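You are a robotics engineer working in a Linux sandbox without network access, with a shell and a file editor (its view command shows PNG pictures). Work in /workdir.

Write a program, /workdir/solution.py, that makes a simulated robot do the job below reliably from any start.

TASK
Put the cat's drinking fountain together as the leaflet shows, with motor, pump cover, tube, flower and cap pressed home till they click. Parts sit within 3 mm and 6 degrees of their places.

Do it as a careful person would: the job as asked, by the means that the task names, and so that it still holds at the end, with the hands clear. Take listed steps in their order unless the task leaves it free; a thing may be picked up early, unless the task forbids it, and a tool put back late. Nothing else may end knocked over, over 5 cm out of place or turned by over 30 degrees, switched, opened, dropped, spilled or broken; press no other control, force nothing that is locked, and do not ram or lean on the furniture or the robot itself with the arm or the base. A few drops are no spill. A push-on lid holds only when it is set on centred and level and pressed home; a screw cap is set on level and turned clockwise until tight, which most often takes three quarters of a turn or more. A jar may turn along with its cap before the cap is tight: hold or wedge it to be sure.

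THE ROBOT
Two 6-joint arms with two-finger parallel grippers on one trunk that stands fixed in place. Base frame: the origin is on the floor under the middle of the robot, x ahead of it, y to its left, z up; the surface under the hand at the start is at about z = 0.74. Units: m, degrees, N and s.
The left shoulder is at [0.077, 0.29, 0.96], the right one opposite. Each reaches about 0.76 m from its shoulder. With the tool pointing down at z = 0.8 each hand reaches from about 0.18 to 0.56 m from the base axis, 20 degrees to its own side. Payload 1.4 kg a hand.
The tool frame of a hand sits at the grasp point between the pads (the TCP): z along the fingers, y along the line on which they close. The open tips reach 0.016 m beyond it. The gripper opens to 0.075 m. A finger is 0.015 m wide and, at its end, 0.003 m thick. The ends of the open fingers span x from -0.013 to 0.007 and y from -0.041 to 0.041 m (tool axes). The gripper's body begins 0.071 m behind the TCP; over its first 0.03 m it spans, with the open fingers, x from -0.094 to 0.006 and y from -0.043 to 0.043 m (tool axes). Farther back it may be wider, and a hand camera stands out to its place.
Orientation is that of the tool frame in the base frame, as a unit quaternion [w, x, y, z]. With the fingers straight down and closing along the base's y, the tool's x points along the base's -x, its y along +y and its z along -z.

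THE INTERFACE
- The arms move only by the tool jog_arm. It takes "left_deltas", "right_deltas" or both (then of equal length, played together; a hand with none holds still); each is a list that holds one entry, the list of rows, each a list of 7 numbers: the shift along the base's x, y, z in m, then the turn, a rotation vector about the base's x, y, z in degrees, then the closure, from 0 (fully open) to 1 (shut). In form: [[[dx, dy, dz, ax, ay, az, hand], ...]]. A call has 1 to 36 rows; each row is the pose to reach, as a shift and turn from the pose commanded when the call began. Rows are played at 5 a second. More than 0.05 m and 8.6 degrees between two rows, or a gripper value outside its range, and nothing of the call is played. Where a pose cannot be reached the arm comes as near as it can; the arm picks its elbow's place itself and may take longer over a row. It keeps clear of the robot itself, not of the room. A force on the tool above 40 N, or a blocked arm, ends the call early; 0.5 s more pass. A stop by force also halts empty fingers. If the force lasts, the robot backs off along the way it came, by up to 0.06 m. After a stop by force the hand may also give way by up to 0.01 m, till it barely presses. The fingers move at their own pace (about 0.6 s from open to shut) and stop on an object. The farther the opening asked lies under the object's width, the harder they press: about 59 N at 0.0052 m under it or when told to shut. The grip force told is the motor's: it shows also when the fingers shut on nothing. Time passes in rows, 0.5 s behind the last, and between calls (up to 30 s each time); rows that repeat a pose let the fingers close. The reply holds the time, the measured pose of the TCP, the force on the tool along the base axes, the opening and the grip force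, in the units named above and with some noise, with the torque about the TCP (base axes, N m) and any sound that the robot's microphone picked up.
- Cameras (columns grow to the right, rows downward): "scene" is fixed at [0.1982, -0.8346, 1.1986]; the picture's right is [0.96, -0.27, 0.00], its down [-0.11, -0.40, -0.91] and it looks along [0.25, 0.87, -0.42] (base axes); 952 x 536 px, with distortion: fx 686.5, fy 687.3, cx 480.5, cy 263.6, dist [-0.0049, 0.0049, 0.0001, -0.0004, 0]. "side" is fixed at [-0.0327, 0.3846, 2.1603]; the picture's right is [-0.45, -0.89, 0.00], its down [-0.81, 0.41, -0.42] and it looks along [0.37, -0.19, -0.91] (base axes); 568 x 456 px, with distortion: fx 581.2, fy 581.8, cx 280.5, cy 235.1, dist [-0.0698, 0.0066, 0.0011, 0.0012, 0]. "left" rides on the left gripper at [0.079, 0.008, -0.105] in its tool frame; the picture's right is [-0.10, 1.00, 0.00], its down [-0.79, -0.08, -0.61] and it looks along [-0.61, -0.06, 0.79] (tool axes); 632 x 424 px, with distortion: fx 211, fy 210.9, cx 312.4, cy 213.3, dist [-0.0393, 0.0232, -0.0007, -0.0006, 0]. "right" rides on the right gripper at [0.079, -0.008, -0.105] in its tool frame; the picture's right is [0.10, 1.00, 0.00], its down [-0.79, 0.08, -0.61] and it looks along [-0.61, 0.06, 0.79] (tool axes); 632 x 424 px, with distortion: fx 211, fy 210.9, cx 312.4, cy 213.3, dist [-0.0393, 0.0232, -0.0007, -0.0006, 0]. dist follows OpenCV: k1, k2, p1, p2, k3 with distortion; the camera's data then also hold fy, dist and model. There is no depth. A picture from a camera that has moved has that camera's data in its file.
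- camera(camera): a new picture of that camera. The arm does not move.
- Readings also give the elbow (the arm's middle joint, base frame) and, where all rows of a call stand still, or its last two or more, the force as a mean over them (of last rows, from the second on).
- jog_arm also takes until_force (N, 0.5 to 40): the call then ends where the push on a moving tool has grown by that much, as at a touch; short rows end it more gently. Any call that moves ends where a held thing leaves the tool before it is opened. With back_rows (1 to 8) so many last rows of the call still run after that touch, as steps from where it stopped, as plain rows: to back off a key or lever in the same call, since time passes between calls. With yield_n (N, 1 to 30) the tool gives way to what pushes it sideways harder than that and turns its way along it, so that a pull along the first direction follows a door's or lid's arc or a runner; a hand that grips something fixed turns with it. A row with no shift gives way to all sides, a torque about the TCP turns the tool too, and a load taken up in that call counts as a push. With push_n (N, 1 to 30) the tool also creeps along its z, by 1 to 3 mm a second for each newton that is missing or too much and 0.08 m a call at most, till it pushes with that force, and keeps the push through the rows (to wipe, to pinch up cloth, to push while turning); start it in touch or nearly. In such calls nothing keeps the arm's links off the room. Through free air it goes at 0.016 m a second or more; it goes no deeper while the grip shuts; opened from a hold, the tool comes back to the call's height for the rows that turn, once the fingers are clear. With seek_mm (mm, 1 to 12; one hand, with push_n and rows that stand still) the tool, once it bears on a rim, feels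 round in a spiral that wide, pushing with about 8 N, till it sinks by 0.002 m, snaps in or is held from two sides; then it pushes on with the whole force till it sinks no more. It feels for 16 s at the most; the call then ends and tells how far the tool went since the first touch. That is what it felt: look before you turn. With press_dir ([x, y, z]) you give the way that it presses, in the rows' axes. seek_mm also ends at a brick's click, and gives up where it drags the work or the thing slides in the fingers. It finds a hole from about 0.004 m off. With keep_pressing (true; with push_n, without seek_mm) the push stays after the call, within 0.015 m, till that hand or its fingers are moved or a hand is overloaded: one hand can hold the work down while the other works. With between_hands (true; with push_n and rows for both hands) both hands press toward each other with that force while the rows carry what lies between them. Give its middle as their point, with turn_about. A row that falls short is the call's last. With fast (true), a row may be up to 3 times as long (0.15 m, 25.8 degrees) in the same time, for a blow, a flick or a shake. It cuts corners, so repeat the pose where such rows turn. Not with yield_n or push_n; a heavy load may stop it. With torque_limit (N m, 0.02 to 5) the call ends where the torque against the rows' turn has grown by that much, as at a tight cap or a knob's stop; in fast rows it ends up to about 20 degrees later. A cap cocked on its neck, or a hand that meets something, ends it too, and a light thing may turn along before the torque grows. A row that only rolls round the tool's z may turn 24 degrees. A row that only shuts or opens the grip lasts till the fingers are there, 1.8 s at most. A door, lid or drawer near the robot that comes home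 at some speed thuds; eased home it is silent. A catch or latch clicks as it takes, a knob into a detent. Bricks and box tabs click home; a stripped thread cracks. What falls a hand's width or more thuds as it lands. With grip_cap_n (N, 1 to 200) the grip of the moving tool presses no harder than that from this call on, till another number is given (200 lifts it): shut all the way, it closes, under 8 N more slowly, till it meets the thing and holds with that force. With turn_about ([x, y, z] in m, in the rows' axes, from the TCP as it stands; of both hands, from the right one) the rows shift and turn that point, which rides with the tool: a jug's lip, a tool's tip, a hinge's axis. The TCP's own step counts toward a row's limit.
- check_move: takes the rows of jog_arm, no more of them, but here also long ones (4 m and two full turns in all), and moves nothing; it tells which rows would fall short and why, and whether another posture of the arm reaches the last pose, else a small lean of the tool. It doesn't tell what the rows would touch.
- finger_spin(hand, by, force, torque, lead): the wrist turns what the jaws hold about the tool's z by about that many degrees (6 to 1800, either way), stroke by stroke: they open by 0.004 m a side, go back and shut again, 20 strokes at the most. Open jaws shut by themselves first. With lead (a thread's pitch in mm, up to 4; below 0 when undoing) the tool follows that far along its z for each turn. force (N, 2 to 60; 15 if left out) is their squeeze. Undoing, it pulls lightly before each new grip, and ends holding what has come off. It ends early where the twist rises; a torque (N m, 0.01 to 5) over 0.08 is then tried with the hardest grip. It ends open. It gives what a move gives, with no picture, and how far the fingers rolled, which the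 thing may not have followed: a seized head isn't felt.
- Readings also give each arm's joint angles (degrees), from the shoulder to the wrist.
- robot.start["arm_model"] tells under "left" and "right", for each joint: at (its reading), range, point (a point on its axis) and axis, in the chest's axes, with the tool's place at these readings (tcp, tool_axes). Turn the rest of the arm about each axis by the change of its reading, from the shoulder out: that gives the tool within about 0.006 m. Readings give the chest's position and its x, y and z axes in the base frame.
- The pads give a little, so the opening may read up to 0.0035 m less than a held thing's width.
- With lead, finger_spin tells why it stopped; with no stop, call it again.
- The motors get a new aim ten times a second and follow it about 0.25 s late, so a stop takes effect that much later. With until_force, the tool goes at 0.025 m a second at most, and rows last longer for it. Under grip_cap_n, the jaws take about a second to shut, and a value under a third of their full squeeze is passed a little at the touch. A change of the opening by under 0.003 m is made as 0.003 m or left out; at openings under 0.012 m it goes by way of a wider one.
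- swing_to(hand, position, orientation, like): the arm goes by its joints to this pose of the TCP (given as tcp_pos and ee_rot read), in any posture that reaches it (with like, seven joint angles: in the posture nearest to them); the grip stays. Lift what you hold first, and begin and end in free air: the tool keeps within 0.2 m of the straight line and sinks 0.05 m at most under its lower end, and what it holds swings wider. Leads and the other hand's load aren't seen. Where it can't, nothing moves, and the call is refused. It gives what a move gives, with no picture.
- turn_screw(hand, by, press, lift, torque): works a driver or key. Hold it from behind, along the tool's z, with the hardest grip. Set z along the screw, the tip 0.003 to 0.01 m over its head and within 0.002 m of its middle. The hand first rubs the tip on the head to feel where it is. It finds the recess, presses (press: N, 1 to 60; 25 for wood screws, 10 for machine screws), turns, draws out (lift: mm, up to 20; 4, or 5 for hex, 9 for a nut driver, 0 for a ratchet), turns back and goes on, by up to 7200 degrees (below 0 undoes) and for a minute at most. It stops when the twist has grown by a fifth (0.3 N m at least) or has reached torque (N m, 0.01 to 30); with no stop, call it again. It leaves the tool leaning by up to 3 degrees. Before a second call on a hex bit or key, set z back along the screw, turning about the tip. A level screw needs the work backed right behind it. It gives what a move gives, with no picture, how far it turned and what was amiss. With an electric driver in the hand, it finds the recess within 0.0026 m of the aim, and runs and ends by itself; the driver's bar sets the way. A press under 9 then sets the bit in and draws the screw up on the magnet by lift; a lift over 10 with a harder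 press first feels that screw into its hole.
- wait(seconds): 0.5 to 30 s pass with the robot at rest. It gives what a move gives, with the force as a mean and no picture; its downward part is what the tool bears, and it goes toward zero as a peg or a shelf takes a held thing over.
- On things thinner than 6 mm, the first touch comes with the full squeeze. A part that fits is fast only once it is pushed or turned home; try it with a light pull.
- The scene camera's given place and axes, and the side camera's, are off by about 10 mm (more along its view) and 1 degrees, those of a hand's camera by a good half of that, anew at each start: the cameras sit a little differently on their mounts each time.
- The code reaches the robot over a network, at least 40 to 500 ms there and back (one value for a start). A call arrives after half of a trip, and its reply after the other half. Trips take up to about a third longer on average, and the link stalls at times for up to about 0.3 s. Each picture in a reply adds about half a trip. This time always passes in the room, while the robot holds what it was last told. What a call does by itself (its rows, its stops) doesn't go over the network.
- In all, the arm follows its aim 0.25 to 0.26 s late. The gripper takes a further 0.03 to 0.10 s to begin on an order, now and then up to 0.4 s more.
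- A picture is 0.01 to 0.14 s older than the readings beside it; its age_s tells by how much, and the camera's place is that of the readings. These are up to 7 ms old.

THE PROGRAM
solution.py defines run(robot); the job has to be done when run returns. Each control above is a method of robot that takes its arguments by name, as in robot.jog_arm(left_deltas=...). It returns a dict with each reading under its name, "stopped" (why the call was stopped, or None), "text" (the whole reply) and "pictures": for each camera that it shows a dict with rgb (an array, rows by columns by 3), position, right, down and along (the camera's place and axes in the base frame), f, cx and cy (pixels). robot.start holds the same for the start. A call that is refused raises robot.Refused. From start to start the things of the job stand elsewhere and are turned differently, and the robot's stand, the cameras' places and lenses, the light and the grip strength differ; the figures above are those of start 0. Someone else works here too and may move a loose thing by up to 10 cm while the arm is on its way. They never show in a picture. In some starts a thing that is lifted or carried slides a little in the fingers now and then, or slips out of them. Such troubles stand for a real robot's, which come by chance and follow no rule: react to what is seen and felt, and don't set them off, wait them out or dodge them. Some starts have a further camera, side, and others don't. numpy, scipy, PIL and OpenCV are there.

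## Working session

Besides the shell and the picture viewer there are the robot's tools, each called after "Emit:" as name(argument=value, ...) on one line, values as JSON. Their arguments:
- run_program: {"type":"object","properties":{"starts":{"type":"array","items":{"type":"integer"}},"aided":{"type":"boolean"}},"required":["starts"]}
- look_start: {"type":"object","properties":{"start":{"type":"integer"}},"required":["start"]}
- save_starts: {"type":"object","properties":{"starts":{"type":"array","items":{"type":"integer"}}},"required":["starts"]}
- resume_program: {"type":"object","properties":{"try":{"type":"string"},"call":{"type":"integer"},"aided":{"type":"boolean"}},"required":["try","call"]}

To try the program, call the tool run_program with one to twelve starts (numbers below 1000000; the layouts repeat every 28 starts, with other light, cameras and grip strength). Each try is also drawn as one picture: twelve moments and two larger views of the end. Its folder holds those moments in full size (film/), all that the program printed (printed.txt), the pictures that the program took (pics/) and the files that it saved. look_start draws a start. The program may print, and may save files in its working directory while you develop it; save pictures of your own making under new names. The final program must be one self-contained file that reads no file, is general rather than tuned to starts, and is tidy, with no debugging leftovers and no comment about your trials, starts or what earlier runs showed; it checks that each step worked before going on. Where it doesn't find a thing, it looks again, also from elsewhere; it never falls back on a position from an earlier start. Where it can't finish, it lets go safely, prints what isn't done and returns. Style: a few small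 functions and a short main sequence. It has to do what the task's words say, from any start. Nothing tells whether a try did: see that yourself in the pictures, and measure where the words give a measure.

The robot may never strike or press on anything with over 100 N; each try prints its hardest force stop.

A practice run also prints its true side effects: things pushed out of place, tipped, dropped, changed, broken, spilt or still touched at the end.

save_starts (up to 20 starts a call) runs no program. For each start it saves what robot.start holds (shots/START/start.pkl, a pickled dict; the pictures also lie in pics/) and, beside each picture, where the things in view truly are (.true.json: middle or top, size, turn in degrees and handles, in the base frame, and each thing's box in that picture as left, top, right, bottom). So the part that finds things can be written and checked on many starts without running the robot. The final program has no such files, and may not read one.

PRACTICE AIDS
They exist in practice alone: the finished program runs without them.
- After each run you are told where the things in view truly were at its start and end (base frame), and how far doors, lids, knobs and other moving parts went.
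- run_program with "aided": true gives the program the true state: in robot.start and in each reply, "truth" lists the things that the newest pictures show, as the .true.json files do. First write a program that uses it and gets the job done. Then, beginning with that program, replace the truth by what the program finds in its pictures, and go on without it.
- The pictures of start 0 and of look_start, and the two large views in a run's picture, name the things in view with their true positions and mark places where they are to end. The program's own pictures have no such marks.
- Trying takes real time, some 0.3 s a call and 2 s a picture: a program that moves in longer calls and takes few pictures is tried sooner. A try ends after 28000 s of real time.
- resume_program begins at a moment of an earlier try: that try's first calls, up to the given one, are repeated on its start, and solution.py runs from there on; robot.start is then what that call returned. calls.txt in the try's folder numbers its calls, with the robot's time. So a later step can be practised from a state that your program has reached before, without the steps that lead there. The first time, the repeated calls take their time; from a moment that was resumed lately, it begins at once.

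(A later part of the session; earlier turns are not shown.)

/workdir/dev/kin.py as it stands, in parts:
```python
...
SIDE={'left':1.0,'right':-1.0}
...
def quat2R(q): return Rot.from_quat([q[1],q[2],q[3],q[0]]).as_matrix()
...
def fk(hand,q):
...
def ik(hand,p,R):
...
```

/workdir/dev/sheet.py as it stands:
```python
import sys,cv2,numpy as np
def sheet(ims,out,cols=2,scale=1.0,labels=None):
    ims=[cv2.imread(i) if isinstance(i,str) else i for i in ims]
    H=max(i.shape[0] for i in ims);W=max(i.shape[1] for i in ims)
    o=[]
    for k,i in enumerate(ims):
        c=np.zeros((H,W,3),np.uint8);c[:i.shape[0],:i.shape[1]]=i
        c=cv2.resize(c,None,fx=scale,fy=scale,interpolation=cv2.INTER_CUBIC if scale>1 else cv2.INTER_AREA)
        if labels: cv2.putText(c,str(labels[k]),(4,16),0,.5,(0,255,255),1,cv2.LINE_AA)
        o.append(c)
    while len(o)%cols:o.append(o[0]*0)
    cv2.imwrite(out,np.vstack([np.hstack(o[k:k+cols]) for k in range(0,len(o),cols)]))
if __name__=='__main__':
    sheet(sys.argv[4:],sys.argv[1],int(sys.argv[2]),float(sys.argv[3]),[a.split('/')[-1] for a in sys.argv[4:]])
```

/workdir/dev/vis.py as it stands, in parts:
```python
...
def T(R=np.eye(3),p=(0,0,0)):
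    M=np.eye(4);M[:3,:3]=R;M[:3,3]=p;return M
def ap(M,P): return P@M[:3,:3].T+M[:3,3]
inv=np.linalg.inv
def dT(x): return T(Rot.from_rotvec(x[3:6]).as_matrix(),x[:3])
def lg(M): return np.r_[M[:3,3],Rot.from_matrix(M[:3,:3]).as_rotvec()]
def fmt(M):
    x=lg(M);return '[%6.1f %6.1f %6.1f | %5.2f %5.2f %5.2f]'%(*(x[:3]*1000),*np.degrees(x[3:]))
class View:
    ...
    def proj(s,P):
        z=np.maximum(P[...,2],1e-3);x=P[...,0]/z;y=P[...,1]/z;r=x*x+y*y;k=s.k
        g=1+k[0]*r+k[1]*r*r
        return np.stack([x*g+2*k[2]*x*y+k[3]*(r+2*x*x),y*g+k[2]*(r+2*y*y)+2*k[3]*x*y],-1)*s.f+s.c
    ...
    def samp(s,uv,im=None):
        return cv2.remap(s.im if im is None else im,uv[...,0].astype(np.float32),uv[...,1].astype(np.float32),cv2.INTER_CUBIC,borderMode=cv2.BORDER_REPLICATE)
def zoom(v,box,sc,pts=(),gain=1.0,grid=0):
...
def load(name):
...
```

```bash
cd /workdir/dev; python -c "
import pickle,numpy as np
L=pickle.load(open('e6.pkl','rb'))
for i,e in enumerate(L):
    o=e['o']
    if e['name']=='jog_arm' and i<36: print(i,np.round(np.array(o['left_tcp_pos'])-e['cmd']['left'][0],4),o['left_ft_force'],[l for l in o['text'].split('\n') if not l.startswith(('left_','right_','chest','time_s','stops so','left joints','right joints'))])
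"; cd ..; ls runs/009_start19/pics/*png | head -50;  python dev/sheet.py v/a.png 3 1 $(ls runs/009_start19/pics/*left.png | head -13 | tail -12)
```

```text
2 [-0.0014  0.0012 -0.0005] [0.0, 0.1, 0.2] []
4 [-0.0011  0.0002 -0.0004] [2.9, 0.2, -0.7] []
6 [0.0002 0.0015 0.0012] [0.2, -0.1, 0.7] []
8 [-0.0013  0.0011  0.0038] [-6.7, -5.1, 16.8] []
10 [0.0047 0.0003 0.004 ] [-1.4, -1.4, 6.5] []
11 [-0.003  -0.0004 -0.0004] [0.5, 0.0, -0.6] []
13 [-0.0006  0.0007 -0.0001] [-1.2, -1.0, -0.5] []
14 [-0.0001  0.001  -0.0006] [-1.4, -1.5, -0.5] []
16 [-0.0009  0.0013 -0.001 ] [-1.8, -1.6, 0.5] []
18 [-0.0009  0.0015  0.0003] [-0.5, -0.4, -0.4] []
19 [-0.0011  0.0008 -0.0004] [0.7, 0.2, 0.3] []
20 [-0.0006  0.0007  0.    ] [-0.5, -0.1, 1.1] []
21 [-0.0006 -0.0003  0.0017] [1.1, 1.1, 1.0] []
22 [-0.0006 -0.0003  0.0033] [-1.0, -0.7, 3.6] []
23 [0.     0.0003 0.0018] [-0.6, -0.4, 0.4] []
24 [ 0.0043  0.0031 -0.005 ] [-0.8, -0.7, 0.1] []
26 [ 0.0057  0.0039 -0.039 ] [1.7, 1.6, -0.6] ['left hand out of reach, approached as far as the arm can: row 1 (row 1: joint 4 at its end (1 is at the shoulder); short by 0.011 m and 0.0 degrees)']
27 [-0.0015 -0.0014 -0.0326] [1.2, 0.9, 0.4] []
29 [-0.0018 -0.0021 -0.0316] [0.4, -0.4, 0.3] []
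31 [-0.001  -0.0011 -0.031 ] [-0.7, 0.0, 0.3] []
33 [-0.001  -0.0011 -0.0309] [-0.8, 0.8, 1.1] []
34 [-0.0015 -0.0001 -0.0325] [0.0, -0.6, -1.9] []
runs/009_start19/pics/140_scene.png
runs/009_start19/pics/142_left.png
runs/009_start19/pics/144_left.png
runs/009_start19/pics/147_left.png
runs/009_start19/pics/149_left.png
runs/009_start19/pics/152_left.png
runs/009_start19/pics/156_left.png
runs/009_start19/pics/158_left.png
runs/009_start19/pics/167_left.png
runs/009_start19/pics/171_left.png
runs/009_start19/pics/173_left.png
runs/009_start19/pics/175_left.png
runs/009_start19/pics/178_left.png
runs/009_start19/pics/182_left.png
runs/009_start19/pics/184_left.png
runs/009_start19/pics/186_left.png
runs/009_start19/pics/188_left.png
runs/009_start19/pics/197_left.png
runs/009_start19/pics/202_left.png
runs/009_start19/pics/205_right.png
runs/009_start19/pics/208_right.png
runs/009_start19/pics/211_right.png
runs/009_start19/pics/213_right.png
runs/009_start19/pics/216_right.png
runs/009_start19/pics/219_right.png
runs/009_start19/pics/221_right.png
runs/009_start19/pics/224_right.png
runs/009_start19/pics/226_right.png
runs/009_start19/pics/229_right.png
runs/009_start19/pics/233_right.png
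```

View /workdir/v/a.png

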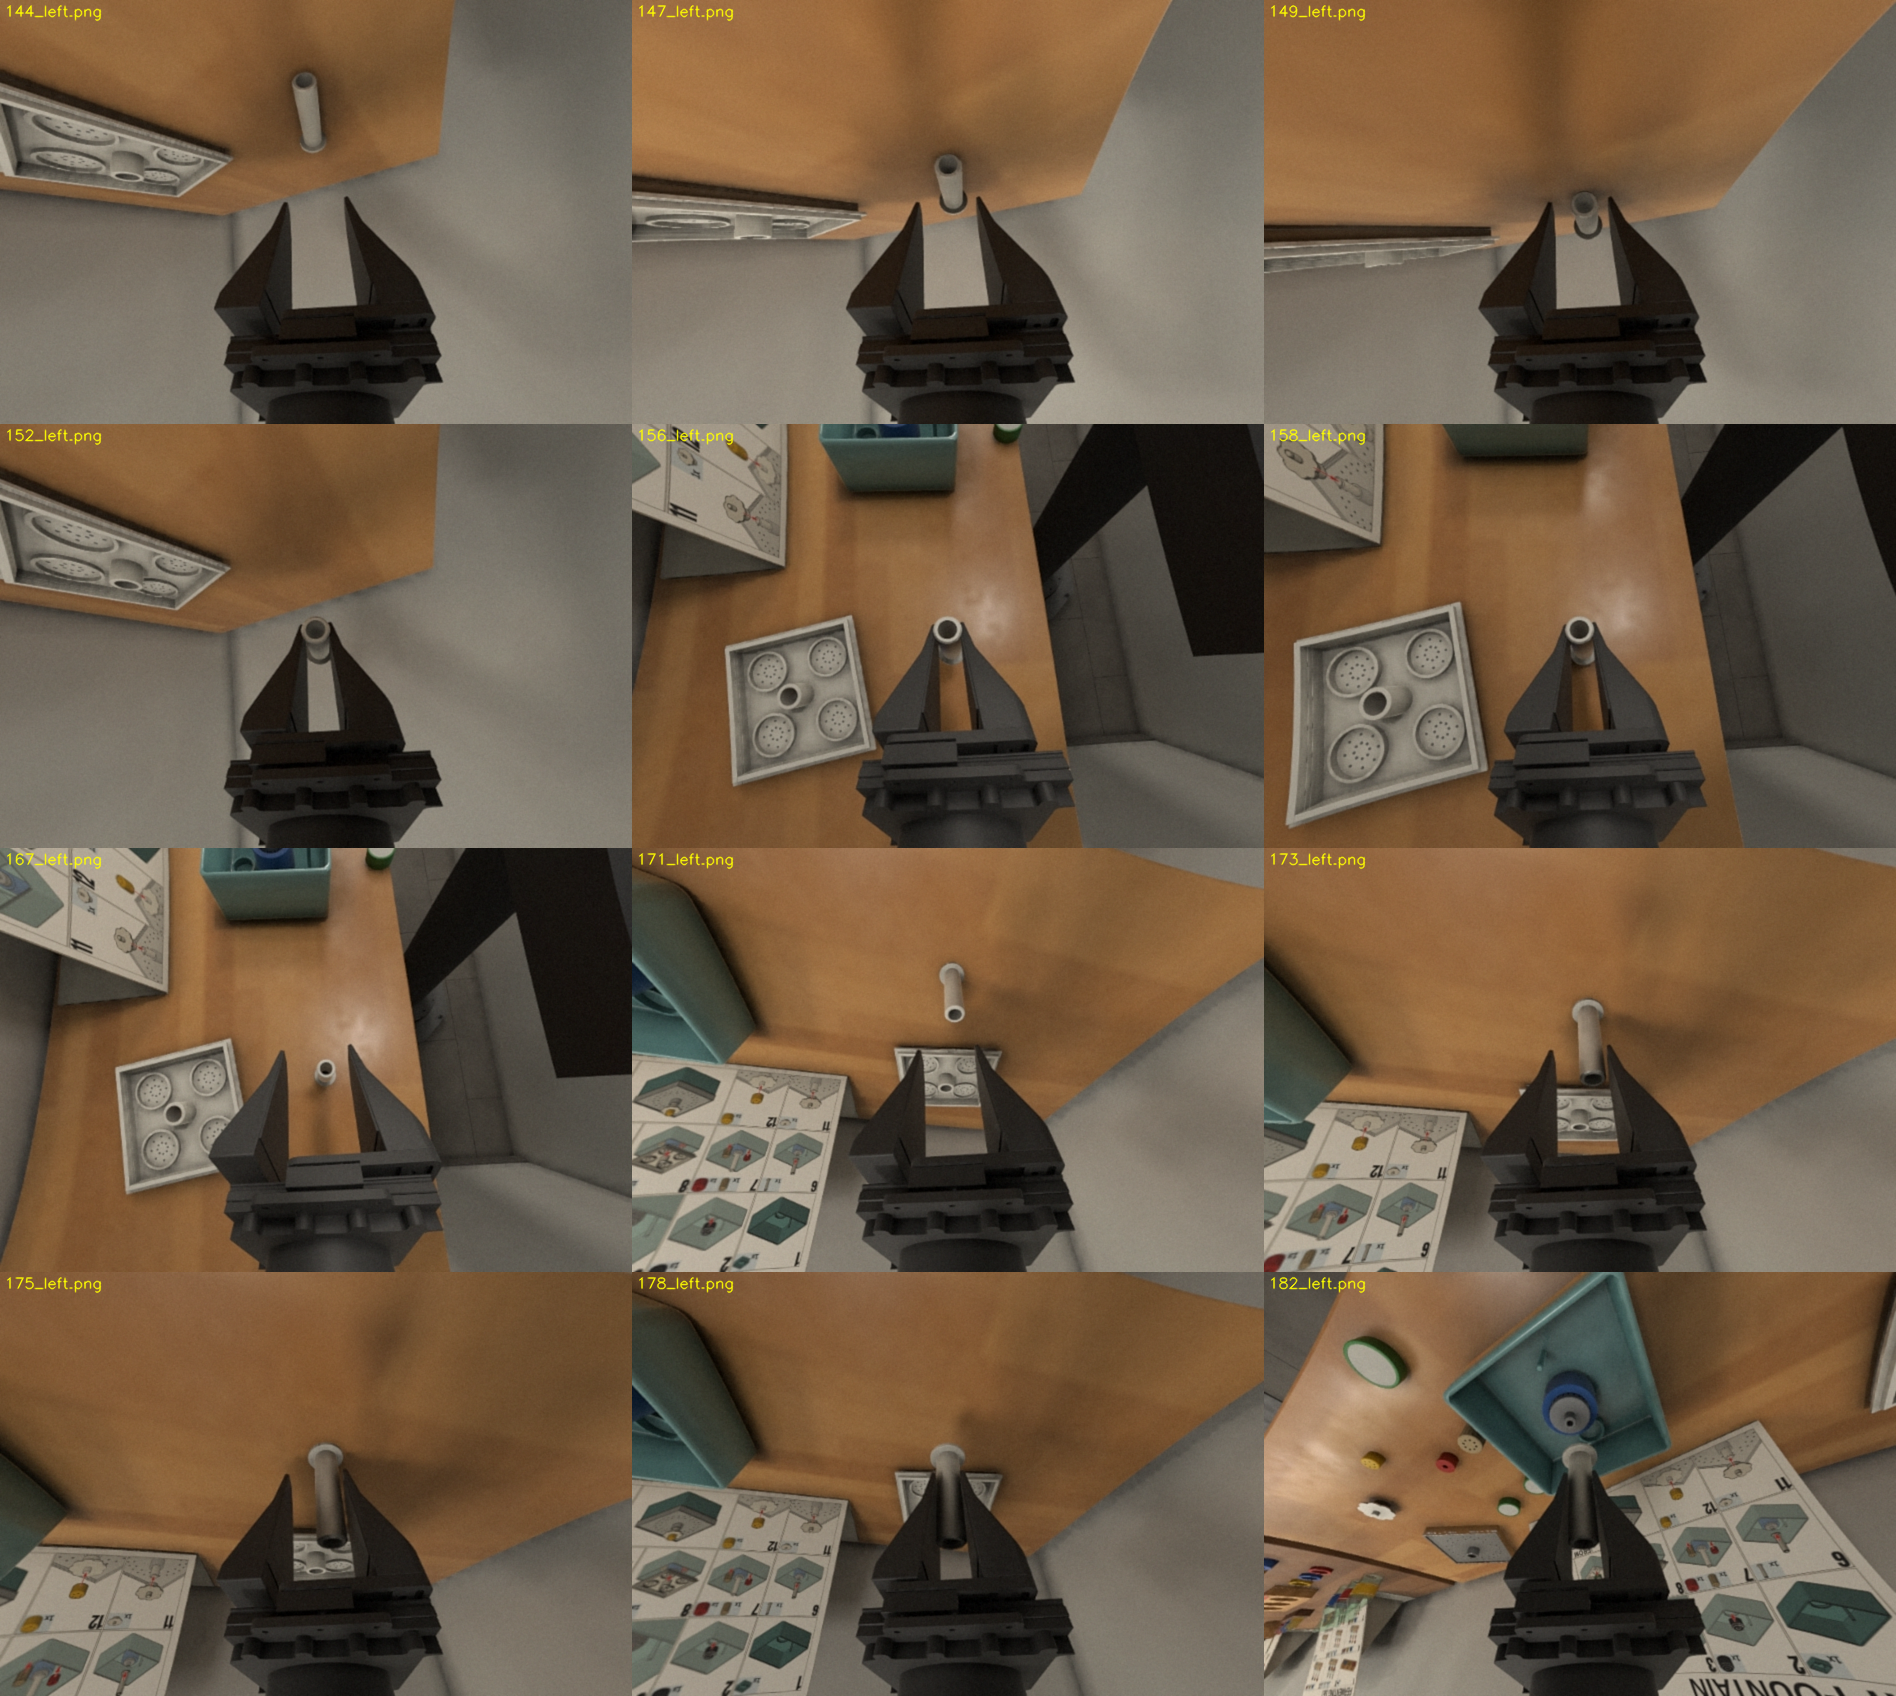

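```bash
cd /workdir/dev; cat > f1.py <<'EOF'
from vis import *
from sheet import sheet
import scipy.sparse as sp
# finger silhouette: outer polyline and inner polyline, tool mm, y outward from the pad
OUT=np.array([[6,0.3,16],[6,2,16],[6,5,0],[6,7,-12],[6,11,-26],[6,15,-40],[6,18,-52],[6,19,-62]],float)
INN=np.array([[6,0.3,16],[-7,0,16],[-14,0,8],[-22,0,0],[-34,0,-12],[-46,0,-22]],float)
groups=[]
for i in range(28):
    s=pickle.load(open(f'../shots/{i}/start.pkl','rb'))
    for h in SIDE:
        v=View(s['pictures'][h]);v.tool=T(quat2R(s[h+'_ee_rot']),s[h+'_tcp_pos']);v.w=s[h+'_width'];v.cam=h;groups.append((f'{i}{h}',[v]))
for runs in(('e1','e2'),('e3',),('e4','e6')):
    for h in SIDE:
        vs=[v for r in runs for v in load(r) if v.cam==h and (v.o[h+'_grip_force']<2 or v.w<.001)]
        seen={};out=[]
        for v in vs:
            k=round(v.w*200);seen[k]=seen.get(k,0)+1
            if seen[k]<=3: out.append(v)
        groups.append((runs[0]+h,out))
def samples(O,I,w):
    P=[];tg=[];id=[];sg=[]
    for L,o,pol in((O,0,1),(I,len(O),-1)):
        for k in range(len(L)-1):
            if L is I and w<.02: continue
            for u in(.17,.5,.83):
                for s in(1,-1):
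                    P.append((L[k]*(1-u)+L[k+1]*u+[0,500*w,0])*[1,s,1]);tg.append((L[k+1]-L[k])*[1,s,1]);id.append((o+k,u,s));sg.append(pol*s)
    return np.array(P)/1000,np.array(tg)/1000,np.array(id),np.array(sg)
def geo(v,C,O,I):
    P,tg,id,sg=samples(O,I,v.w);uv=v.proj(ap(C,P));t=v.proj(ap(C,P+tg*.01))-uv;t/=np.linalg.norm(t,axis=1)[:,None]
    return P,id,uv,np.c_[t[:,1],-t[:,0]]*sg[:,None]
def srch(v,uv,n,reach):
    t=np.arange(-reach-1,reach+1.01,.25);pr=v.samp(uv[:,None]+n[:,None]*t[None,:,None],v.g)
    g=pr[:,4:]-pr[:,:-4];t=t[2:-2];j=(g[:,1:-1]*np.exp(-.5*(t[1:-1]/reach)**2)).argmax(1)+1;r=np.arange(len(uv));a,b,c=g[r,j-1],g[r,j],g[r,j+1]
    return t[j]+np.clip(.125*(a-c)/np.minimum(a-2*b+c,-1e-9),-.25,.25),np.clip(b/12,0,1)
C={};C0={}
for name,vs in groups:
    for v in vs: v.g=cv2.GaussianBlur(v.rgb.astype(np.float32).mean(2),(0,0),.6)
    C0[name]=inv(vs[0].T)@vs[0].tool
    g=np.arange(-14,14.1,1.5)/1000;G=np.stack(np.meshgrid(g,g,g),-1).reshape(-1,3);sc=0
    for v in vs[:3]:
        P,id,uv,n=geo(v,C0[name],OUT,INN);u=v.proj(ap(C0[name],P)[None]+G[:,None]);L=np.log(v.g+10)
        sc=sc+np.clip(v.samp(u+n*2.5,L)-v.samp(u-n*2.5,L),-1,.8).mean(1)
    C[name]=T(p=G[sc.argmax()])@C0[name]
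X=np.vstack([OUT,INN]);X0=X.copy();nv=len(X)
for it,reach in enumerate((5,5,4,4,3,3,3,2,2,2,2,2,2,2)):
    N=6*len(groups)+3*nv;H=np.zeros((N,N));g=np.zeros(N);res=[]
    for gi,(name,vs) in enumerate(groups):
        for v in vs:
            P,id,uv,n=geo(v,C[name],X[:len(OUT)],X[len(OUT):]);off,w=srch(v,uv,n,reach);Pc=ap(C[name],P)
            a=np.stack([((v.proj(Pc+1e-5*d)-uv)*n).sum(1)/1e-5 for d in np.eye(3)],1);b=a@C[name][:3,:3]
            J=np.zeros((len(P),N));J[:,6*gi:6*gi+6]=np.c_[a,np.cross(Pc,a)]
            for r,(k,u,s) in enumerate(id):
                k=int(k);J[r,6*len(groups)+3*k:][:3]=(1-u)*b[r]*[1,s,1]/1000;J[r,6*len(groups)+3*k+3:][:3]=u*b[r]*[1,s,1]/1000
            W=w/(1+(off/(reach/4))**2)/.3**2;H+=J.T@(J*W[:,None]);g+=J.T@(W*off);res.append(off[w>.8])
        sig=np.array([.004]*3+[.01]*3);i=6*gi+np.arange(6);H[i,i]+=1/sig**2;g[i]-=lg(C[name]@inv(C0[name]))/sig**2
    sig=np.full((nv,3),1.5);sig[:len(OUT),0]=.3;sig[len(OUT):,1]=.3;sig[[0,1,len(OUT)],2]=.3
    if it<2: sig*=.01
    i=6*len(groups)+np.arange(3*nv);H[i,i]+=1/sig.ravel()**2;g[i]-=(X-X0).ravel()/sig.ravel()**2
    x=np.linalg.solve(H,g)
    for gi,(name,vs) in enumerate(groups):C[name]=dT(x[6*gi:][:6])@C[name]
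    X=X+x[6*len(groups):].reshape(-1,3);print(it,np.median(abs(np.concatenate(res))))
print(X.round(1))
D=np.array([lg(inv(C0[n])@C[n]) for n,_ in groups]);D2=np.array([lg(C[n]@inv(C0[n])) for n,_ in groups])
for A in(D,D2):
  for k in(0,1):print((A[k::2].mean(0)*[1e3,1e3,1e3,57,57,57]).round(2),(A[k::2].std(0)*[1e3,1e3,1e3,57,57,57]).round(2))
for n,_ in groups[-6:]:print(n,len(_),fmt(inv(C0[n])@C[n]))
for n in('0left','0right','1left','1right','19left','19right'):print(n,fmt(inv(C0[n])@C[n]))
pickle.dump((X,C,C0),open('fing.pkl','wb'))
ims=[]
for n,vs in groups[:56:7]+groups[-4:]:
    v=vs[-1];ims.append(zoom(v,(160,180,480,340),2.8,[(geo(v,C[n],X[:len(OUT)],X[len(OUT):])[2],(0,0,255))],gain=1.8))
sheet(ims,'../v/a.png',2)
EOF
python f1.py; python -c "
import pickle
s=pickle.load(open('/workdir/shots/3/start.pkl','rb'));d=s['pictures']['left'];print({k:v for k,v in d.items() if k!='rgb'})"
```

```text
0 1.314029622823
1 0.6159213930368423
2 0.4277275949716568
3 0.19825157523155212
4 0.14698684588074684
5 0.14150402694940567
6 0.1414201557636261
7 0.13446197658777237
8 0.11340868473052979
9 0.1123364083468914
10 0.11366668343544006
11 0.11233983188867569
12 0.11245054379105568
13 0.112684715539217
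[[  5.6   2.4  15.8]
 [  5.8   2.6  15.4]
 [  5.7   5.4  -0.3]
 [  5.8   7.4 -11.6]
 [  5.9  12.9 -25.1]
 [  5.9  18.7 -38.8]
 [  5.9  22.3 -47.7]
 [  7.3  22.4 -52.6]
 [  6.    0.3  16. ]
 [ -5.    0.   15.7]
 [-13.2   0.1   7.1]
 [-18.5   0.1   0.8]
 [-31.3   1.  -13. ]
 [-41.1   1.6 -24. ]]
[-0.55  0.51 -0.2  -0.1  -0.09  0.02] [4.44 3.35 5.35 0.41 0.28 0.32]
[ 2.32  0.46 -1.64  0.22 -0.03  0.09] [4.58 2.48 4.91 0.33 0.36 0.38]
[ 0.39  0.33  0.15 -0.08  0.07  0.08] [3.28 3.29 5.96 0.29 0.35 0.38]
[ 1.22 -0.8  -2.68 -0.01 -0.23 -0.07] [2.15 3.17 5.86 0.35 0.4  0.32]
e1left 7 [   1.2   -0.7   -6.7 | -0.67 -0.01  0.07]
e1right 13 [   4.7   -1.6   -3.4 |  0.02  0.56 -0.08]
e3left 8 [   1.5    4.0   -4.0 |  0.35  0.18 -0.23]
e3right 7 [  -3.2   -0.4   -0.1 |  0.14  0.10  0.12]
e4left 23 [  -8.7    1.3    2.1 |  0.13 -0.23 -0.41]
e4right 6 [   6.9   -0.6   -4.9 |  0.15 -0.34 -0.08]
0left [   1.2   -0.6   -6.8 | -0.71  0.10  0.08]
0right [   4.8   -1.5   -3.5 |  0.13  0.59  0.10]
1left [   1.5    4.1   -4.0 |  0.35  0.23 -0.21]
1right [  -3.2   -0.4    0.0 |  0.15  0.22  0.21]
19left [  -8.8    1.3    2.3 |  0.10 -0.23 -0.42]
19right [   6.9   -0.6   -5.0 |  0.22 -0.27 -0.01]
{'position': array([0.2488, 0.2273, 1.0794]), 'right': array([9.780e-02, 9.952e-01, 2.000e-04]), 'down': array([ 0.7905, -0.0778,  0.6075]), 'along': array([ 0.6046, -0.0592, -0.7944]), 'f': 211.0, 'cx': 312.4, 'cy': 213.3, 'fy': 210.9, 'dist': array([-0.0393,  0.0232, -0.0007, -0.0006,  0.    ]), 'model': 'radial', 'age_s': 0.121}
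```

View /workdir/v/a.png

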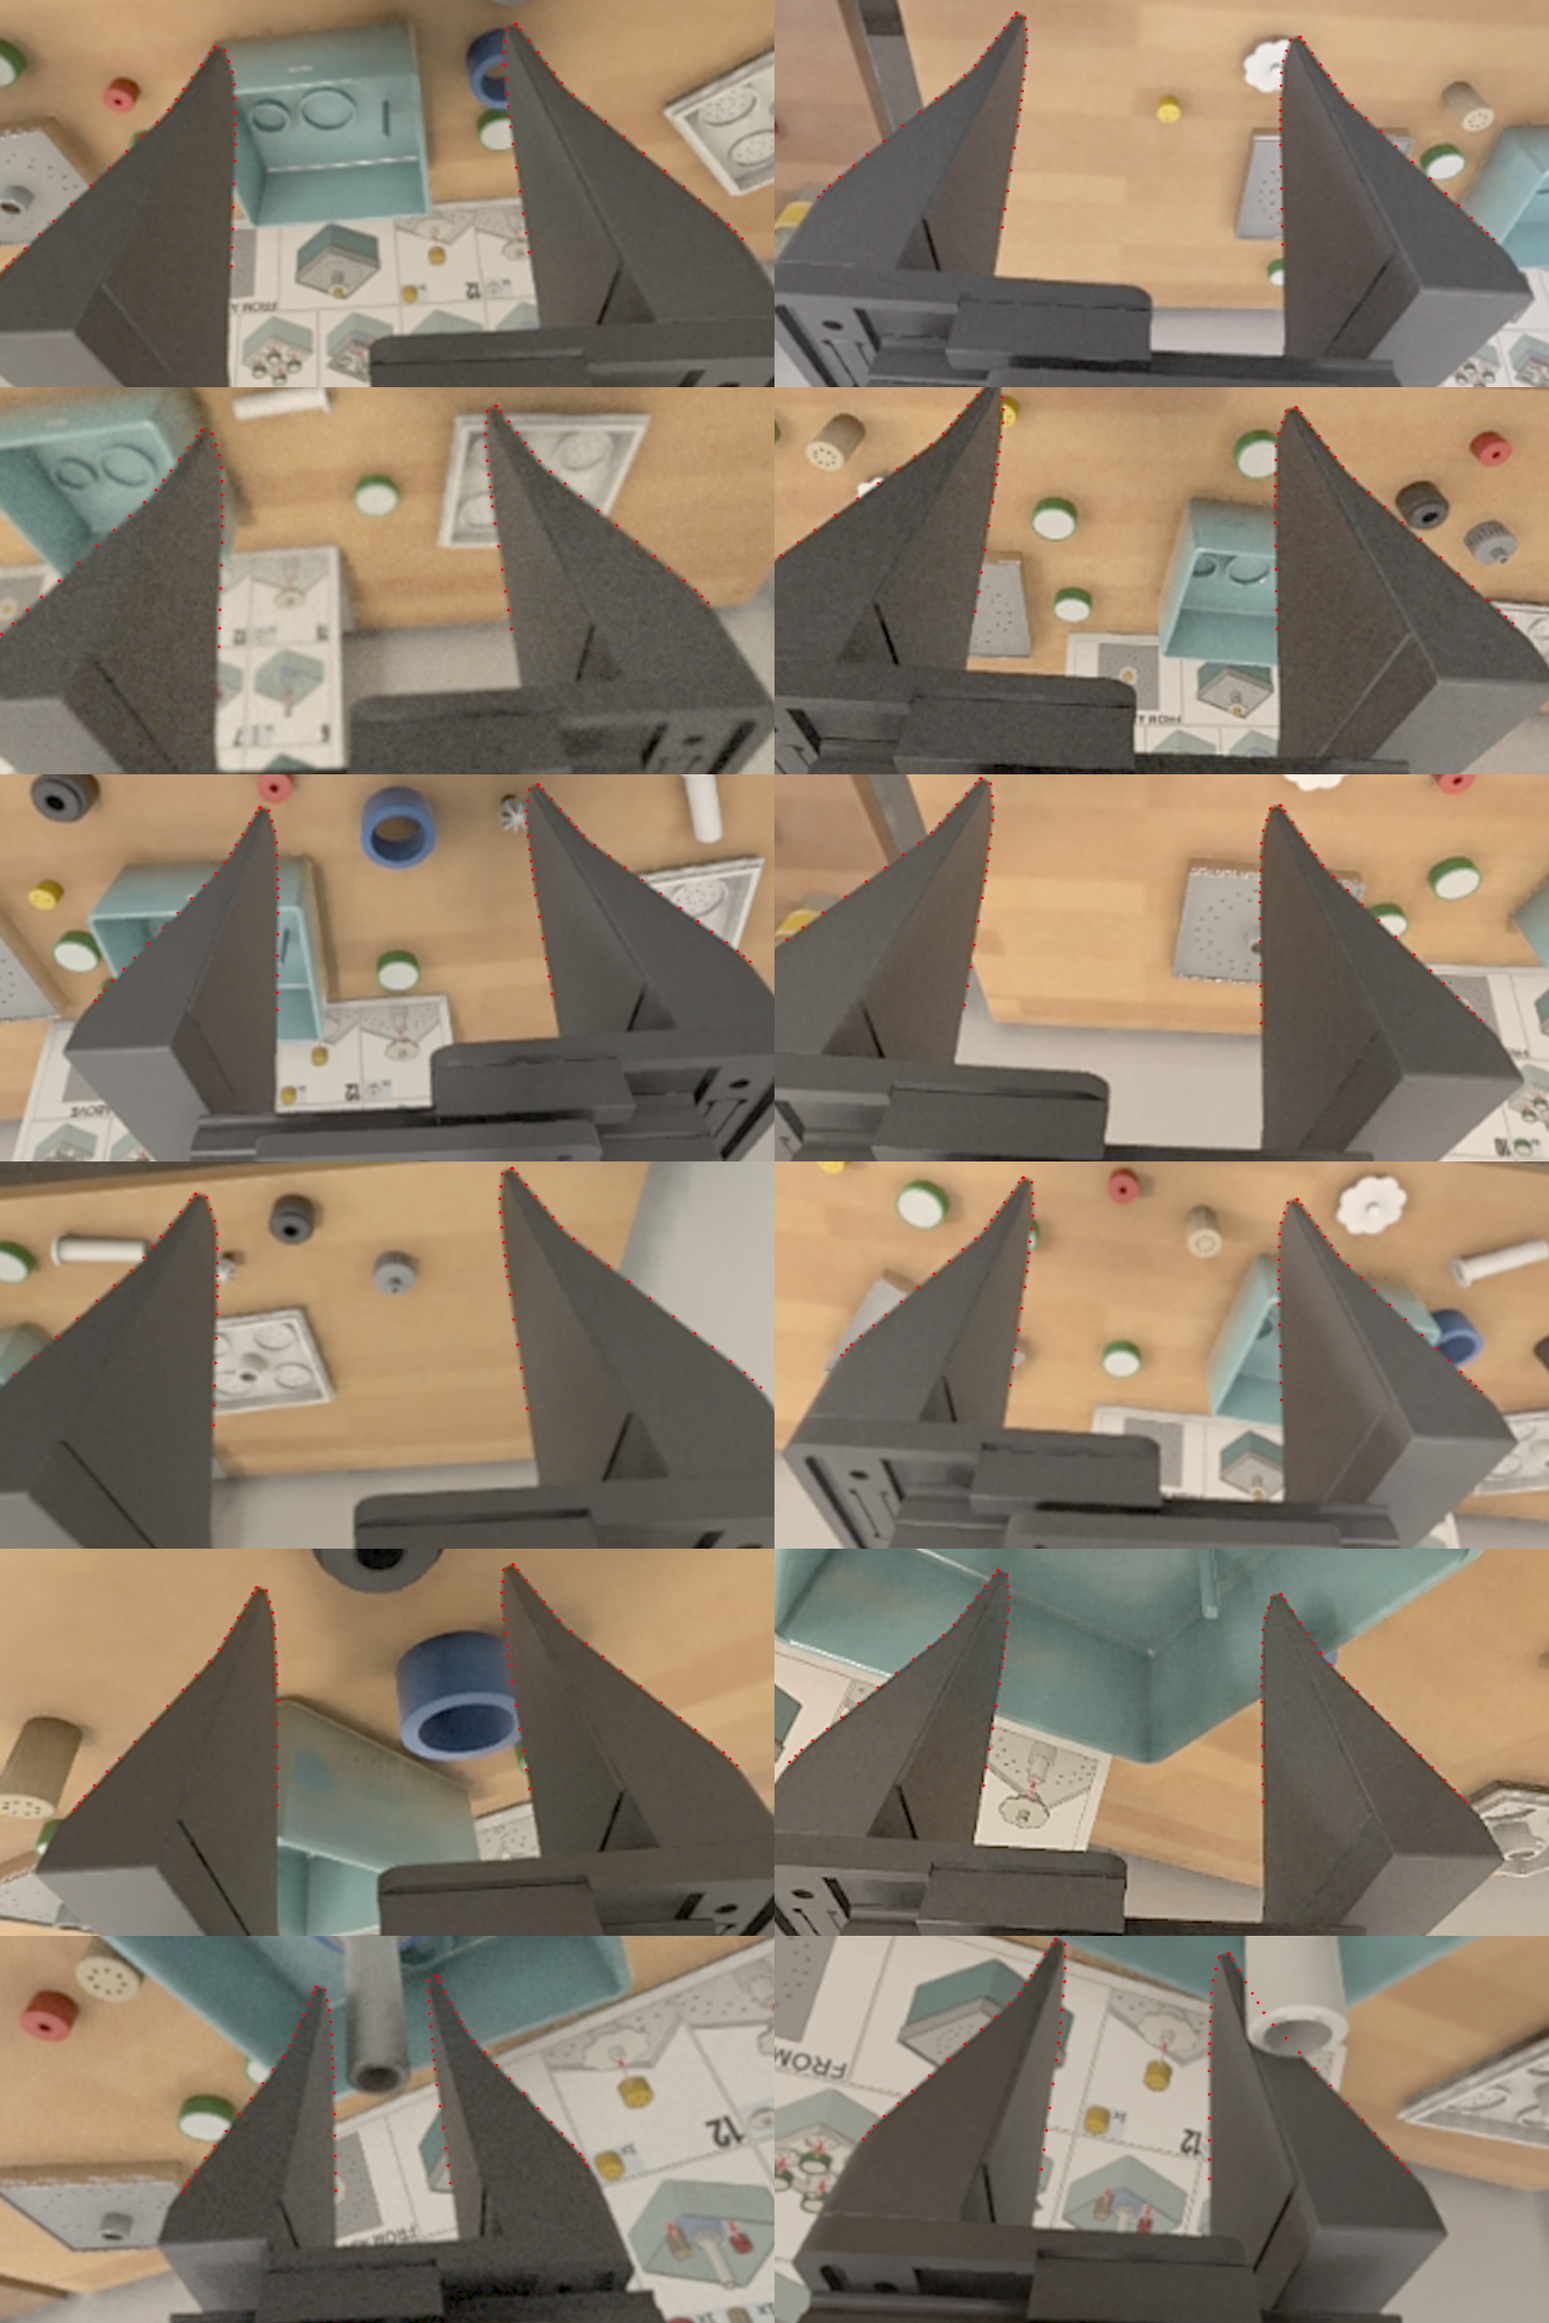

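```bash
cd /workdir/dev; cat > k2.py <<'EOF'
from vis import *
X,C,C0=pickle.load(open('fing.pkl','rb'))
B=pickle.load(open('ba.pkl','rb'))
def F(h,q): p,R=fk(h,q);return T(R,p)
G={}
for run,h,q,tl,Tr,Tc,w,H in B:
    key=('e1' if run in('e1','e2') else run)+h
    G.setdefault(key,[]).append((h,q,tl,Tc@C[key],H,C[key]))
for key,L in G.items():
    print(key,len(L))
    D=[]
    for h,q,tl,Tt,H,c in L:
        sd=np.sqrt(np.diag(np.linalg.inv(H+1e-9*np.eye(6))))*.3
        q0=ik(h,tl[:3,3],tl[:3,:3]);q1=ik(h,Tt[:3,3],Tt[:3,:3])
        if sd[:3].max()<.0006 and q0 is not None and q1 is not None:
            print('  ',q.round(0),'dq',(q1-q0).round(1),'dp',((Tt-tl)[:3,3]*1000).round(1),'drot',np.degrees(lg(inv(tl)@Tt)[3:]).round(1),'%.2f'%(sd[:3].max()*1000))
EOF
python k2.py
```

```text
e1left 20
   [28. 51. 52. 48. 96. 11.] dq [ 0.4 -2.4  4.4 -3.6  0.7 -2. ] dp [-1.   0.1  1.7] drot [-0.2 -1.7  2.2] 0.17
   [31. 56. 38. 75. 91.  6.] dq [ 0.5 -2.3  4.2 -3.4  0.9 -1.7] dp [ 1.  -0.7  0.1] drot [-0.7 -1.5  2.1] 0.17
   [29. 53. 53. 54. 91.  4.] dq [ 0.7 -2.8  5.3 -4.4  1.  -1.8] dp [-1.7 -1.6  0.7] drot [-0.6 -2.   2.4] 0.11
   [28. 53. 60. 42. 91.  3.] dq [ 0.7 -2.4  4.4 -3.8  1.1 -1.9] dp [-1.6 -1.3  2. ] drot [-0.8 -1.9  2.4] 0.08
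   [39. 38. 96. 37. 90.  0.] dq [ 0.8 -1.   1.7 -2.3  1.1 -1.6] dp [ 0.4 -1.9 -0. ] drot [-1.  -1.6  2.3] 0.09
   [ 16.  31. 107.  32.  90.   0.] dq [ 0.9 -1.5  1.6 -1.4  1.3 -1.1] dp [-1.  -0.8  3.4] drot [-1.1 -1.3  2. ] 0.09
   [14. 46. 81. 43. 90.  0.] dq [ 0.9 -1.6  1.8 -1.4  1.4 -1.6] dp [-0.9 -1.1  4.6] drot [-1.3 -1.2  2.4] 0.08
   [-12.  31. 110.  29.  90.   0.] dq [ 0.5 -2.8  3.3 -2.8  0.9 -1.5] dp [-2.9  0.1  4.9] drot [-0.9 -2.3  1.9] 0.12
   [-16.  57.  52.  51.  90.   0.] dq [ 0.3 -1.8  3.2 -2.5  0.5 -2.2] dp [-0.5 -0.2  1.7] drot [-0.4 -1.1  2.5] 0.16
   [-16.  60.  58.  42.  90.   0.] dq [ 0.3 -1.9  3.4 -2.8  0.4 -2.1] dp [-1.1 -0.4  1.5] drot [-0.4 -1.2  2.4] 0.09
   [15. 51. 61. 38. 90.  0.] dq [ 0.4 -2.8  4.9 -4.   0.7 -2. ] dp [-2.1  0.1  3.3] drot [-0.6 -1.9  2.4] 0.10
   [ 16.  31. 108.  31.  90.   0.] dq [ 1.  -1.6  1.6 -1.3  1.3 -0.9] dp [-1.5 -1.4  3.6] drot [-1.1 -1.3  1.9] 0.13
   [ 16.  35. 109.  25.  90.   0.] dq [ 0.8 -1.7  2.  -1.8  1.4 -0.8] dp [-1.3 -0.3  3.2] drot [-1.2 -1.5  1.6] 0.13
   [14. 46. 80. 43. 90.  0.] dq [ 0.6 -1.8  2.4 -1.9  1.2 -1.7] dp [-1.   0.1  4. ] drot [-1.1 -1.4  2.3] 0.10
   [14. 49. 82. 38. 90.  0.] dq [ 0.5 -1.7  2.2 -1.6  1.  -1.3] dp [-1.6  0.3  3.8] drot [-0.9 -1.1  1.8] 0.09
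   [-16.  67.  42.  56.  90.   0.] dq [ 0.5 -1.7  3.2 -2.2  1.  -1.7] dp [-0.5 -0.6  1.2] drot [-0.9 -0.7  2.2] 0.14
   [-16.  69.  45.  51.  90.   0.] dq [ 0.3 -2.7  5.3 -4.   0.3 -2.1] dp [-0.8 -0.3  0.9] drot [-0.3 -1.4  2.3] 0.07
e1right 24
   [-10.  25. 122.  23.  90.   0.] dq [-0.2  0.3 -0.7  1.3 -0.9  2. ] dp [-1.   3.   0.8] drot [-0.9  1.   2.3] 0.37
   [ -5.  37. 100.  34.  90.   0.] dq [-0.3  0.5 -1.1  1.6 -0.8  1.8] dp [-1.1  1.5  0.8] drot [-0.7  1.1  2.1] 0.08
   [ 14.  38. 101.  31.  90.   0.] dq [-0.4  0.4 -1.1  1.9 -0.3  1.8] dp [-1.8 -0.9  1.5] drot [-0.2  1.2  2.1] 0.10
   [ 2. 57. 58. 45. 90. -0.] dq [-0.3  0.5 -1.4  2.1 -0.1  1.8] dp [-2.9 -1.5  1.4] drot [-0.   1.2  2.2] 0.09
   [23. 51. 74. 45. 90.  0.] dq [-0.5  1.  -1.8  2.3 -0.3  1.3] dp [-1.1 -2.9 -0. ] drot [-0.2  1.5  1.8] 0.05
   [44. 35. 97. 38. 90.  0.] dq [-1.   0.6 -0.6  1.5 -0.1  1. ] dp [ 0.7 -6.8 -1.6] drot [0.  1.5 1.9] 0.13
   [-10.  24. 121.  25.  90.   0.] dq [-0.3  0.5 -0.8  1.3 -0.8  1.9] dp [-0.8  2.6  0.3] drot [-0.8  1.   2.2] 0.48
   [-10.  28. 123.  19.  90.   0.] dq [-0.4  0.3 -0.9  1.5 -0.8  2. ] dp [-0.8  2.1  1. ] drot [-0.8  1.   2.3] 0.22
   [ -5.  36. 100.  34.  90.   0.] dq [-0.2  0.5 -1.1  1.7 -0.8  1.7] dp [-1.1  2.4  1.1] drot [-0.7  1.1  1.9] 0.10
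   [ -5.  40. 101.  29.  90.   0.] dq [-0.3  0.6 -1.3  1.9 -0.8  1.7] dp [-0.9  1.4  0.8] drot [-0.7  1.2  2.1] 0.07
   [ 14.  36. 100.  34.  90.   0.] dq [-0.4  0.4 -1.3  2.4 -0.2  1.6] dp [-2.2 -1.7  2.2] drot [-0.1  1.5  2. ] 0.15
   [ 14.  40. 102.  28.  90.   0.] dq [-0.5  0.6 -1.1  1.7 -0.5  1.4] dp [-1.1 -1.3  0.2] drot [-0.4  1.2  1.9] 0.13
   [23. 51. 74. 46. 90.  0.] dq [-0.5  1.  -1.7  2.2 -0.4  1.3] dp [-1.  -2.6 -0.2] drot [-0.3  1.4  1.8] 0.06
   [23. 54. 76. 41. 90.  0.] dq [-0.6  0.8 -1.7  2.3 -0.4  1.2] dp [-1.1 -3.6  0.3] drot [-0.3  1.5  1.9] 0.06
   [44. 35. 97. 37. 90.  0.] dq [-0.9  0.8 -0.9  1.7 -0.   1.1] dp [ 0.6 -6.2 -1.6] drot [0.1 1.6 1.9] 0.33
   [ 44.  39. 100.  32.  90.   0.] dq [-1.   0.4 -0.3  1.3 -0.3  0.9] dp [ 0.6 -6.9 -1.3] drot [-0.1  1.3  1.9] 0.25
   [48. 52. 70. 48. 90.  0.] dq [-0.9  0.9 -1.4  2.5 -0.1  1. ] dp [ 1.  -8.  -0.6] drot [0.  2.  1.8] 0.13
   [48. 55. 72. 43. 91.  0.] dq [-0.8  0.6 -1.   2.3  0.3  1.1] dp [ 1.  -8.5 -0.4] drot [0.4 1.9 1.9] 0.14
   [45. 44. 86. 41. 90.  0.] dq [-0.7  1.4 -2.   2.9  0.1  1.1] dp [ 0.3 -6.1 -1.9] drot [0.3 2.3 1.8] 0.31
   [45. 47. 88. 36. 90.  0.] dq [-0.8  1.4 -2.2  3.1  0.1  1.1] dp [ 0.8 -6.8 -1.8] drot [0.2 2.4 1.9] 0.25
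   [44. 43. 86. 41. 90.  0.] dq [-0.9  1.  -1.3  2.3 -0.1  0.7] dp [ 0.6 -7.1 -1.7] drot [0.  2.  1.6] 0.25
   [44. 47. 87. 36. 90.  0.] dq [-1.   0.9 -1.1  2.1 -0.1  0.7] dp [ 0.9 -7.8 -1.9] drot [0.  1.9 1.6] 0.15
   [ 2. 64. 45. 56. 90.  0.] dq [-0.3  1.5 -3.4  3.3 -0.1  1.7] dp [-2.2 -1.2  2.1] drot [-0.   1.4  2. ] 0.09
   [ 2. 66. 49. 50. 90.  0.] dq [-0.4  1.3 -3.1  3.2 -0.4  1.7] dp [-2.2 -1.4  1.7] drot [-0.2  1.4  2.1] 0.06
e3left 21
   [12. 63. 49. 48. 90.  1.] dq [ 0.1 -1.3  2.7 -2.1  0.2 -2.3] dp [-0.4  1.3 -0. ] drot [-0.1 -0.7  2.4] 0.06
   [12. 58. 54. 37. 91.  1.] dq [ 0.  -1.2  2.6 -2.   0.1 -2.3] dp [-0.8  2.1 -0.2] drot [-0.1 -0.7  2.3] 0.07
   [12. 64. 49. 48. 90.  0.] dq [ 0.2 -1.3  2.6 -2.   0.4 -2.3] dp [-0.4  1.   0. ] drot [-0.4 -0.7  2.5] 0.06
   [12. 66. 52. 43. 90.  0.] dq [ 0.2 -1.   2.3 -1.8  0.5 -2.2] dp [-0.9  1.4 -0.8] drot [-0.4 -0.5  2.4] 0.04
   [ -9.  34. 121. -13.  97.   9.] dq [ 0.9 -1.2  1.8 -1.6  1.9 -2.3] dp [-3.  -0.1  4.3] drot [-1.2 -1.3  2.8] 0.08
   [-25.  38. 111.   3.  68. -34.] dq [ 0.  -1.8  3.  -3.2  0.3 -2.2] dp [-2.2  1.   4. ] drot [-1.3 -1.3  2.9] 0.17
   [ 15.  40. 109.  -4.  93.   4.] dq [ 0.5 -0.7  1.1 -1.   0.6 -2.4] dp [-1.4  0.   1.9] drot [-0.3 -0.6  2.7] 0.03
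   [14. 46. 88. 16. 92.  4.] dq [ 0.4 -0.6  1.  -0.9  0.6 -2.3] dp [-1.3 -0.2  1.2] drot [-0.3 -0.5  2.7] 0.04
   [ 16.  27. 128. -15.  94.   4.] dq [ 0.3 -0.7  1.2 -1.4  0.7 -2.4] dp [-0.8  2.1  2.1] drot [-0.5 -0.9  2.6] 0.06
   [-0. 40. 99. 15. 90. -0.] dq [ 0.4 -0.8  1.4 -1.3  0.5 -2. ] dp [-1.3  0.   1.4] drot [-0.4 -0.7  2.4] 0.03
   [  4.  36. 102.  35. 114.  72.] dq [-0.2 -0.8  0.7 -0.3 -1.  -2.2] dp [-2.5 -1.1  2.2] drot [0.6 0.8 1.9] 0.27
   [ -4.  36. 101.  36.  66. -73.] dq [ 0.4 -0.8  1.  -1.   0.5 -2.1] dp [ 1.2 -1.   1.3] drot [-0.6  0.3  2.8] 0.11
   [29. 48. 81. 27. 98. 17.] dq [ 0.5 -0.6  1.2 -1.2  0.7 -2.6] dp [-1.2  0.5  0.3] drot [-0.3 -0.8  2.9] 0.04
   [42. 63. 49. 52. 90.  0.] dq [ 0.5 -0.3  0.9 -1.   1.  -2.5] dp [ 0.4 -0.2 -1.1] drot [-0.9 -0.3  2.9] 0.09
   [42. 65. 52. 49. 90.  0.] dq [ 0.6 -0.8  1.5 -1.4  1.  -2.4] dp [ 0.2 -0.7  0.3] drot [-0.9 -0.7  2.9] 0.07
   [ -9.  44.  91.  25.  75. -36.] dq [ 0.2 -0.8  1.4 -1.3  0.5 -2. ] dp [-0.4  0.9  1. ] drot [-0.7 -0.3  2.3] 0.04
   [30. 48. 78. 44. 90. -0.] dq [ 0.4 -0.5  0.9 -1.1  0.7 -2.4] dp [ 1.1  0.7 -0.1] drot [-0.7 -0.6  2.7] 0.11
   [30. 51. 80. 39. 90. -0.] dq [ 0.3 -0.5  0.9 -1.   0.6 -2.4] dp [0.6 0.6 0.3] drot [-0.5 -0.6  2.7] 0.09
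   [38. 61. 40. 53. 90.  0.] dq [ 0.5 -1.6  3.6 -2.7  1.  -2.5] dp [-0.2  0.3 -1.3] drot [-0.8 -0.7  2.9] 0.10
   [38. 66. 37. 47. 90.  0.] dq [ 0.5 -1.6  3.8 -2.8  1.1 -2.6] dp [-0.5  0.5 -2. ] drot [-0.8 -0.6  3. ] 0.09
   [ 36.  66.  40.  52.  77. -31.] dq [ 0.5 -1.3  2.4 -1.4  1.5 -2.4] dp [0.2 0.7 0.8] drot [-1.3  0.5  3. ] 0.13
e3right 9
   [22. 42. 86. 42. 90.  0.] dq [ 0.1  0.4 -0.5  0.8 -0.2 -2.9] dp [-0.9 -1.1 -0.6] drot [-0.3  0.7 -3. ] 0.14
   [22. 45. 89. 37. 90.  0.] dq [ 0.1  0.6 -0.9  1.1  0.1 -2.8] dp [-0.3 -1.6 -0.9] drot [ 0.   0.8 -2.9] 0.14
   [14. 56. 44. 60. 93.  9.] dq [ 0.2 -0.5  1.3 -0.4 -0.4 -3. ] dp [-2.8 -0.5 -1.4] drot [-0.4  0.3 -3.2] 0.10
   [14. 58. 58. 44. 93.  9.] dq [ 0.1  0.5 -0.8  1.  -0.2 -3. ] dp [-1.7 -0.6 -1.3] drot [-0.2  0.7 -3.1] 0.05
   [30. 69. 22. 78. 90.  2.] dq [ 0.1 -1.9  4.4 -2.2  0.2 -2.9] dp [-1.3 -2.8 -2.8] drot [ 0.2  0.3 -3. ] 0.49
   [30. 67. 35. 67. 90.  2.] dq [ 0.3  1.1 -1.7  1.3  0.6 -2.5] dp [-0.3 -1.5 -1.6] drot [ 0.6  0.6 -2.8] 0.30
   [30. 64. 48. 62. 90.  2.] dq [ 0.1  0.9 -1.3  1.1  0.4 -2.6] dp [-0.1 -2.4 -2.2] drot [ 0.4  0.8 -2.7] 0.19
   [27. 60. 50. 62. 98. 46.] dq [ 0.1  0.2 -0.   0.4 -0.2 -2.8] dp [-3.2 -1.4 -1.5] drot [ 0.2  0.5 -3.1] 0.08
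   [ 30.  55.  58.  58.  83. -39.] dq [ 0.4  4.7 -9.2  7.4  1.3 -2.4] dp [ 3.7 -0.1  1.4] drot [-0.9  3.1 -2.5] 0.43
```

```bash
cd /workdir; python - <<'EOF'
import json,glob,numpy as np
names={}
for i in range(28):
    T={}
    for f in glob.glob(f'shots/{i}/pics/*.true.json'):
        for t in json.load(open(f))['things']: T[t['name']]=t; names[t['name']]=names.get(t['name'],0)+1
    b=T['fountain basin'];l=T.get('fountain leaflet');u=T['riser tube']
    c=u['centre'];az=np.degrees(np.arctan2(c[1]-.3,c[0]-.06))
    print(i,b['centre'][:2],b['yaw'],l and (np.round(np.subtract(l['centre'],b['centre']),3),l['size'],l['yaw'],l['tilt'],l['foot_top_z']),'tube r %.3f rel %d'%(np.hypot(c[0]-.06,c[1]-.3),(u['yaw']-az+180)%360-180))
print(names)
EOF
grep -a -o "'name': 'fountain leaflet[^}]*" -r runs/*/printed.txt | head -2; python - <<'EOF'
import pickle
for n in('e4','e5','e6'):
  for e in pickle.load(open(f'/workdir/dev/{n}.pkl','rb')):
    l=[t for t in e['o'].get('truth',[]) if 'leaf' in t['name']]
    if l: print(l);break
EOF
```

```text
0 [0.52, 0.05] -90.0 None tube r 0.354 rel 31
1 [0.591, -0.098] -86.0 None tube r 0.403 rel -4
2 [0.558, -0.034] -94.0 None tube r 0.394 rel -156
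3 [0.587, 0.04] -84.0 None tube r 0.615 rel -51
4 [0.589, -0.003] 105.0 None tube r 0.365 rel 175
5 [0.517, 0.021] -98.0 None tube r 0.338 rel 65
6 [0.512, -0.069] -94.0 None tube r 0.496 rel 112
7 [0.539, 0.021] -86.0 None tube r 0.443 rel -65
8 [0.497, 0.046] -5.0 None tube r 0.376 rel 10
9 [0.553, 0.016] -94.0 None tube r 0.512 rel -15
10 [0.625, -0.003] -97.0 None tube r 0.508 rel 13
11 [0.572, -0.105] -91.0 None tube r 0.528 rel 100
12 [0.397, 0.048] -79.0 None tube r 0.248 rel -131
13 [0.52, -0.1] -90.0 None tube r 0.383 rel -118
14 [0.538, 0.097] -93.0 None tube r 0.425 rel -3
15 [0.551, -0.039] -85.0 None tube r 0.372 rel -125
16 [0.59, 0.026] -125.0 None tube r 0.392 rel -80
17 [0.485, -0.021] -103.0 None tube r 0.321 rel 137
18 [0.527, -0.088] -91.0 None tube r 0.328 rel 120
19 [0.445, 0.089] -4.0 None tube r 0.381 rel -147
20 [0.587, 0.066] -89.0 None tube r 0.512 rel 76
21 [0.661, -0.005] 100.0 None tube r 0.430 rel 94
22 [0.527, 0.023] -94.0 None tube r 0.366 rel 95
23 [0.538, -0.067] -172.0 None tube r 0.387 rel -16
24 [0.567, -0.062] -96.0 None tube r 0.447 rel 146
25 [0.558, -0.045] -86.0 None tube r 0.373 rel 17
26 [0.638, 0.009] 79.0 None tube r 0.518 rel 31
27 [0.5, 0.199] 89.0 None tube r 0.422 rel 91
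{'fountain basin': 112, 'pump rotor': 112, 'pump sleeve': 112, 'level float': 112, 'mineral cartridge': 112, 'filter holder': 112, 'carbon filter': 448, 'drinking dish': 112, 'pump motor': 112, 'pump cover': 112, 'riser tube': 112, 'flower spout': 112, 'bubbler cap': 112}
[{'name': 'fountain leaflet', 'centre': [0.702, 0.066, 0.88], 'size': [0.42, 0.165, 0.279], 'yaw': -88.0, 'tilt': 0, 'foot_top_z': [0.74, 1.019]}]
```

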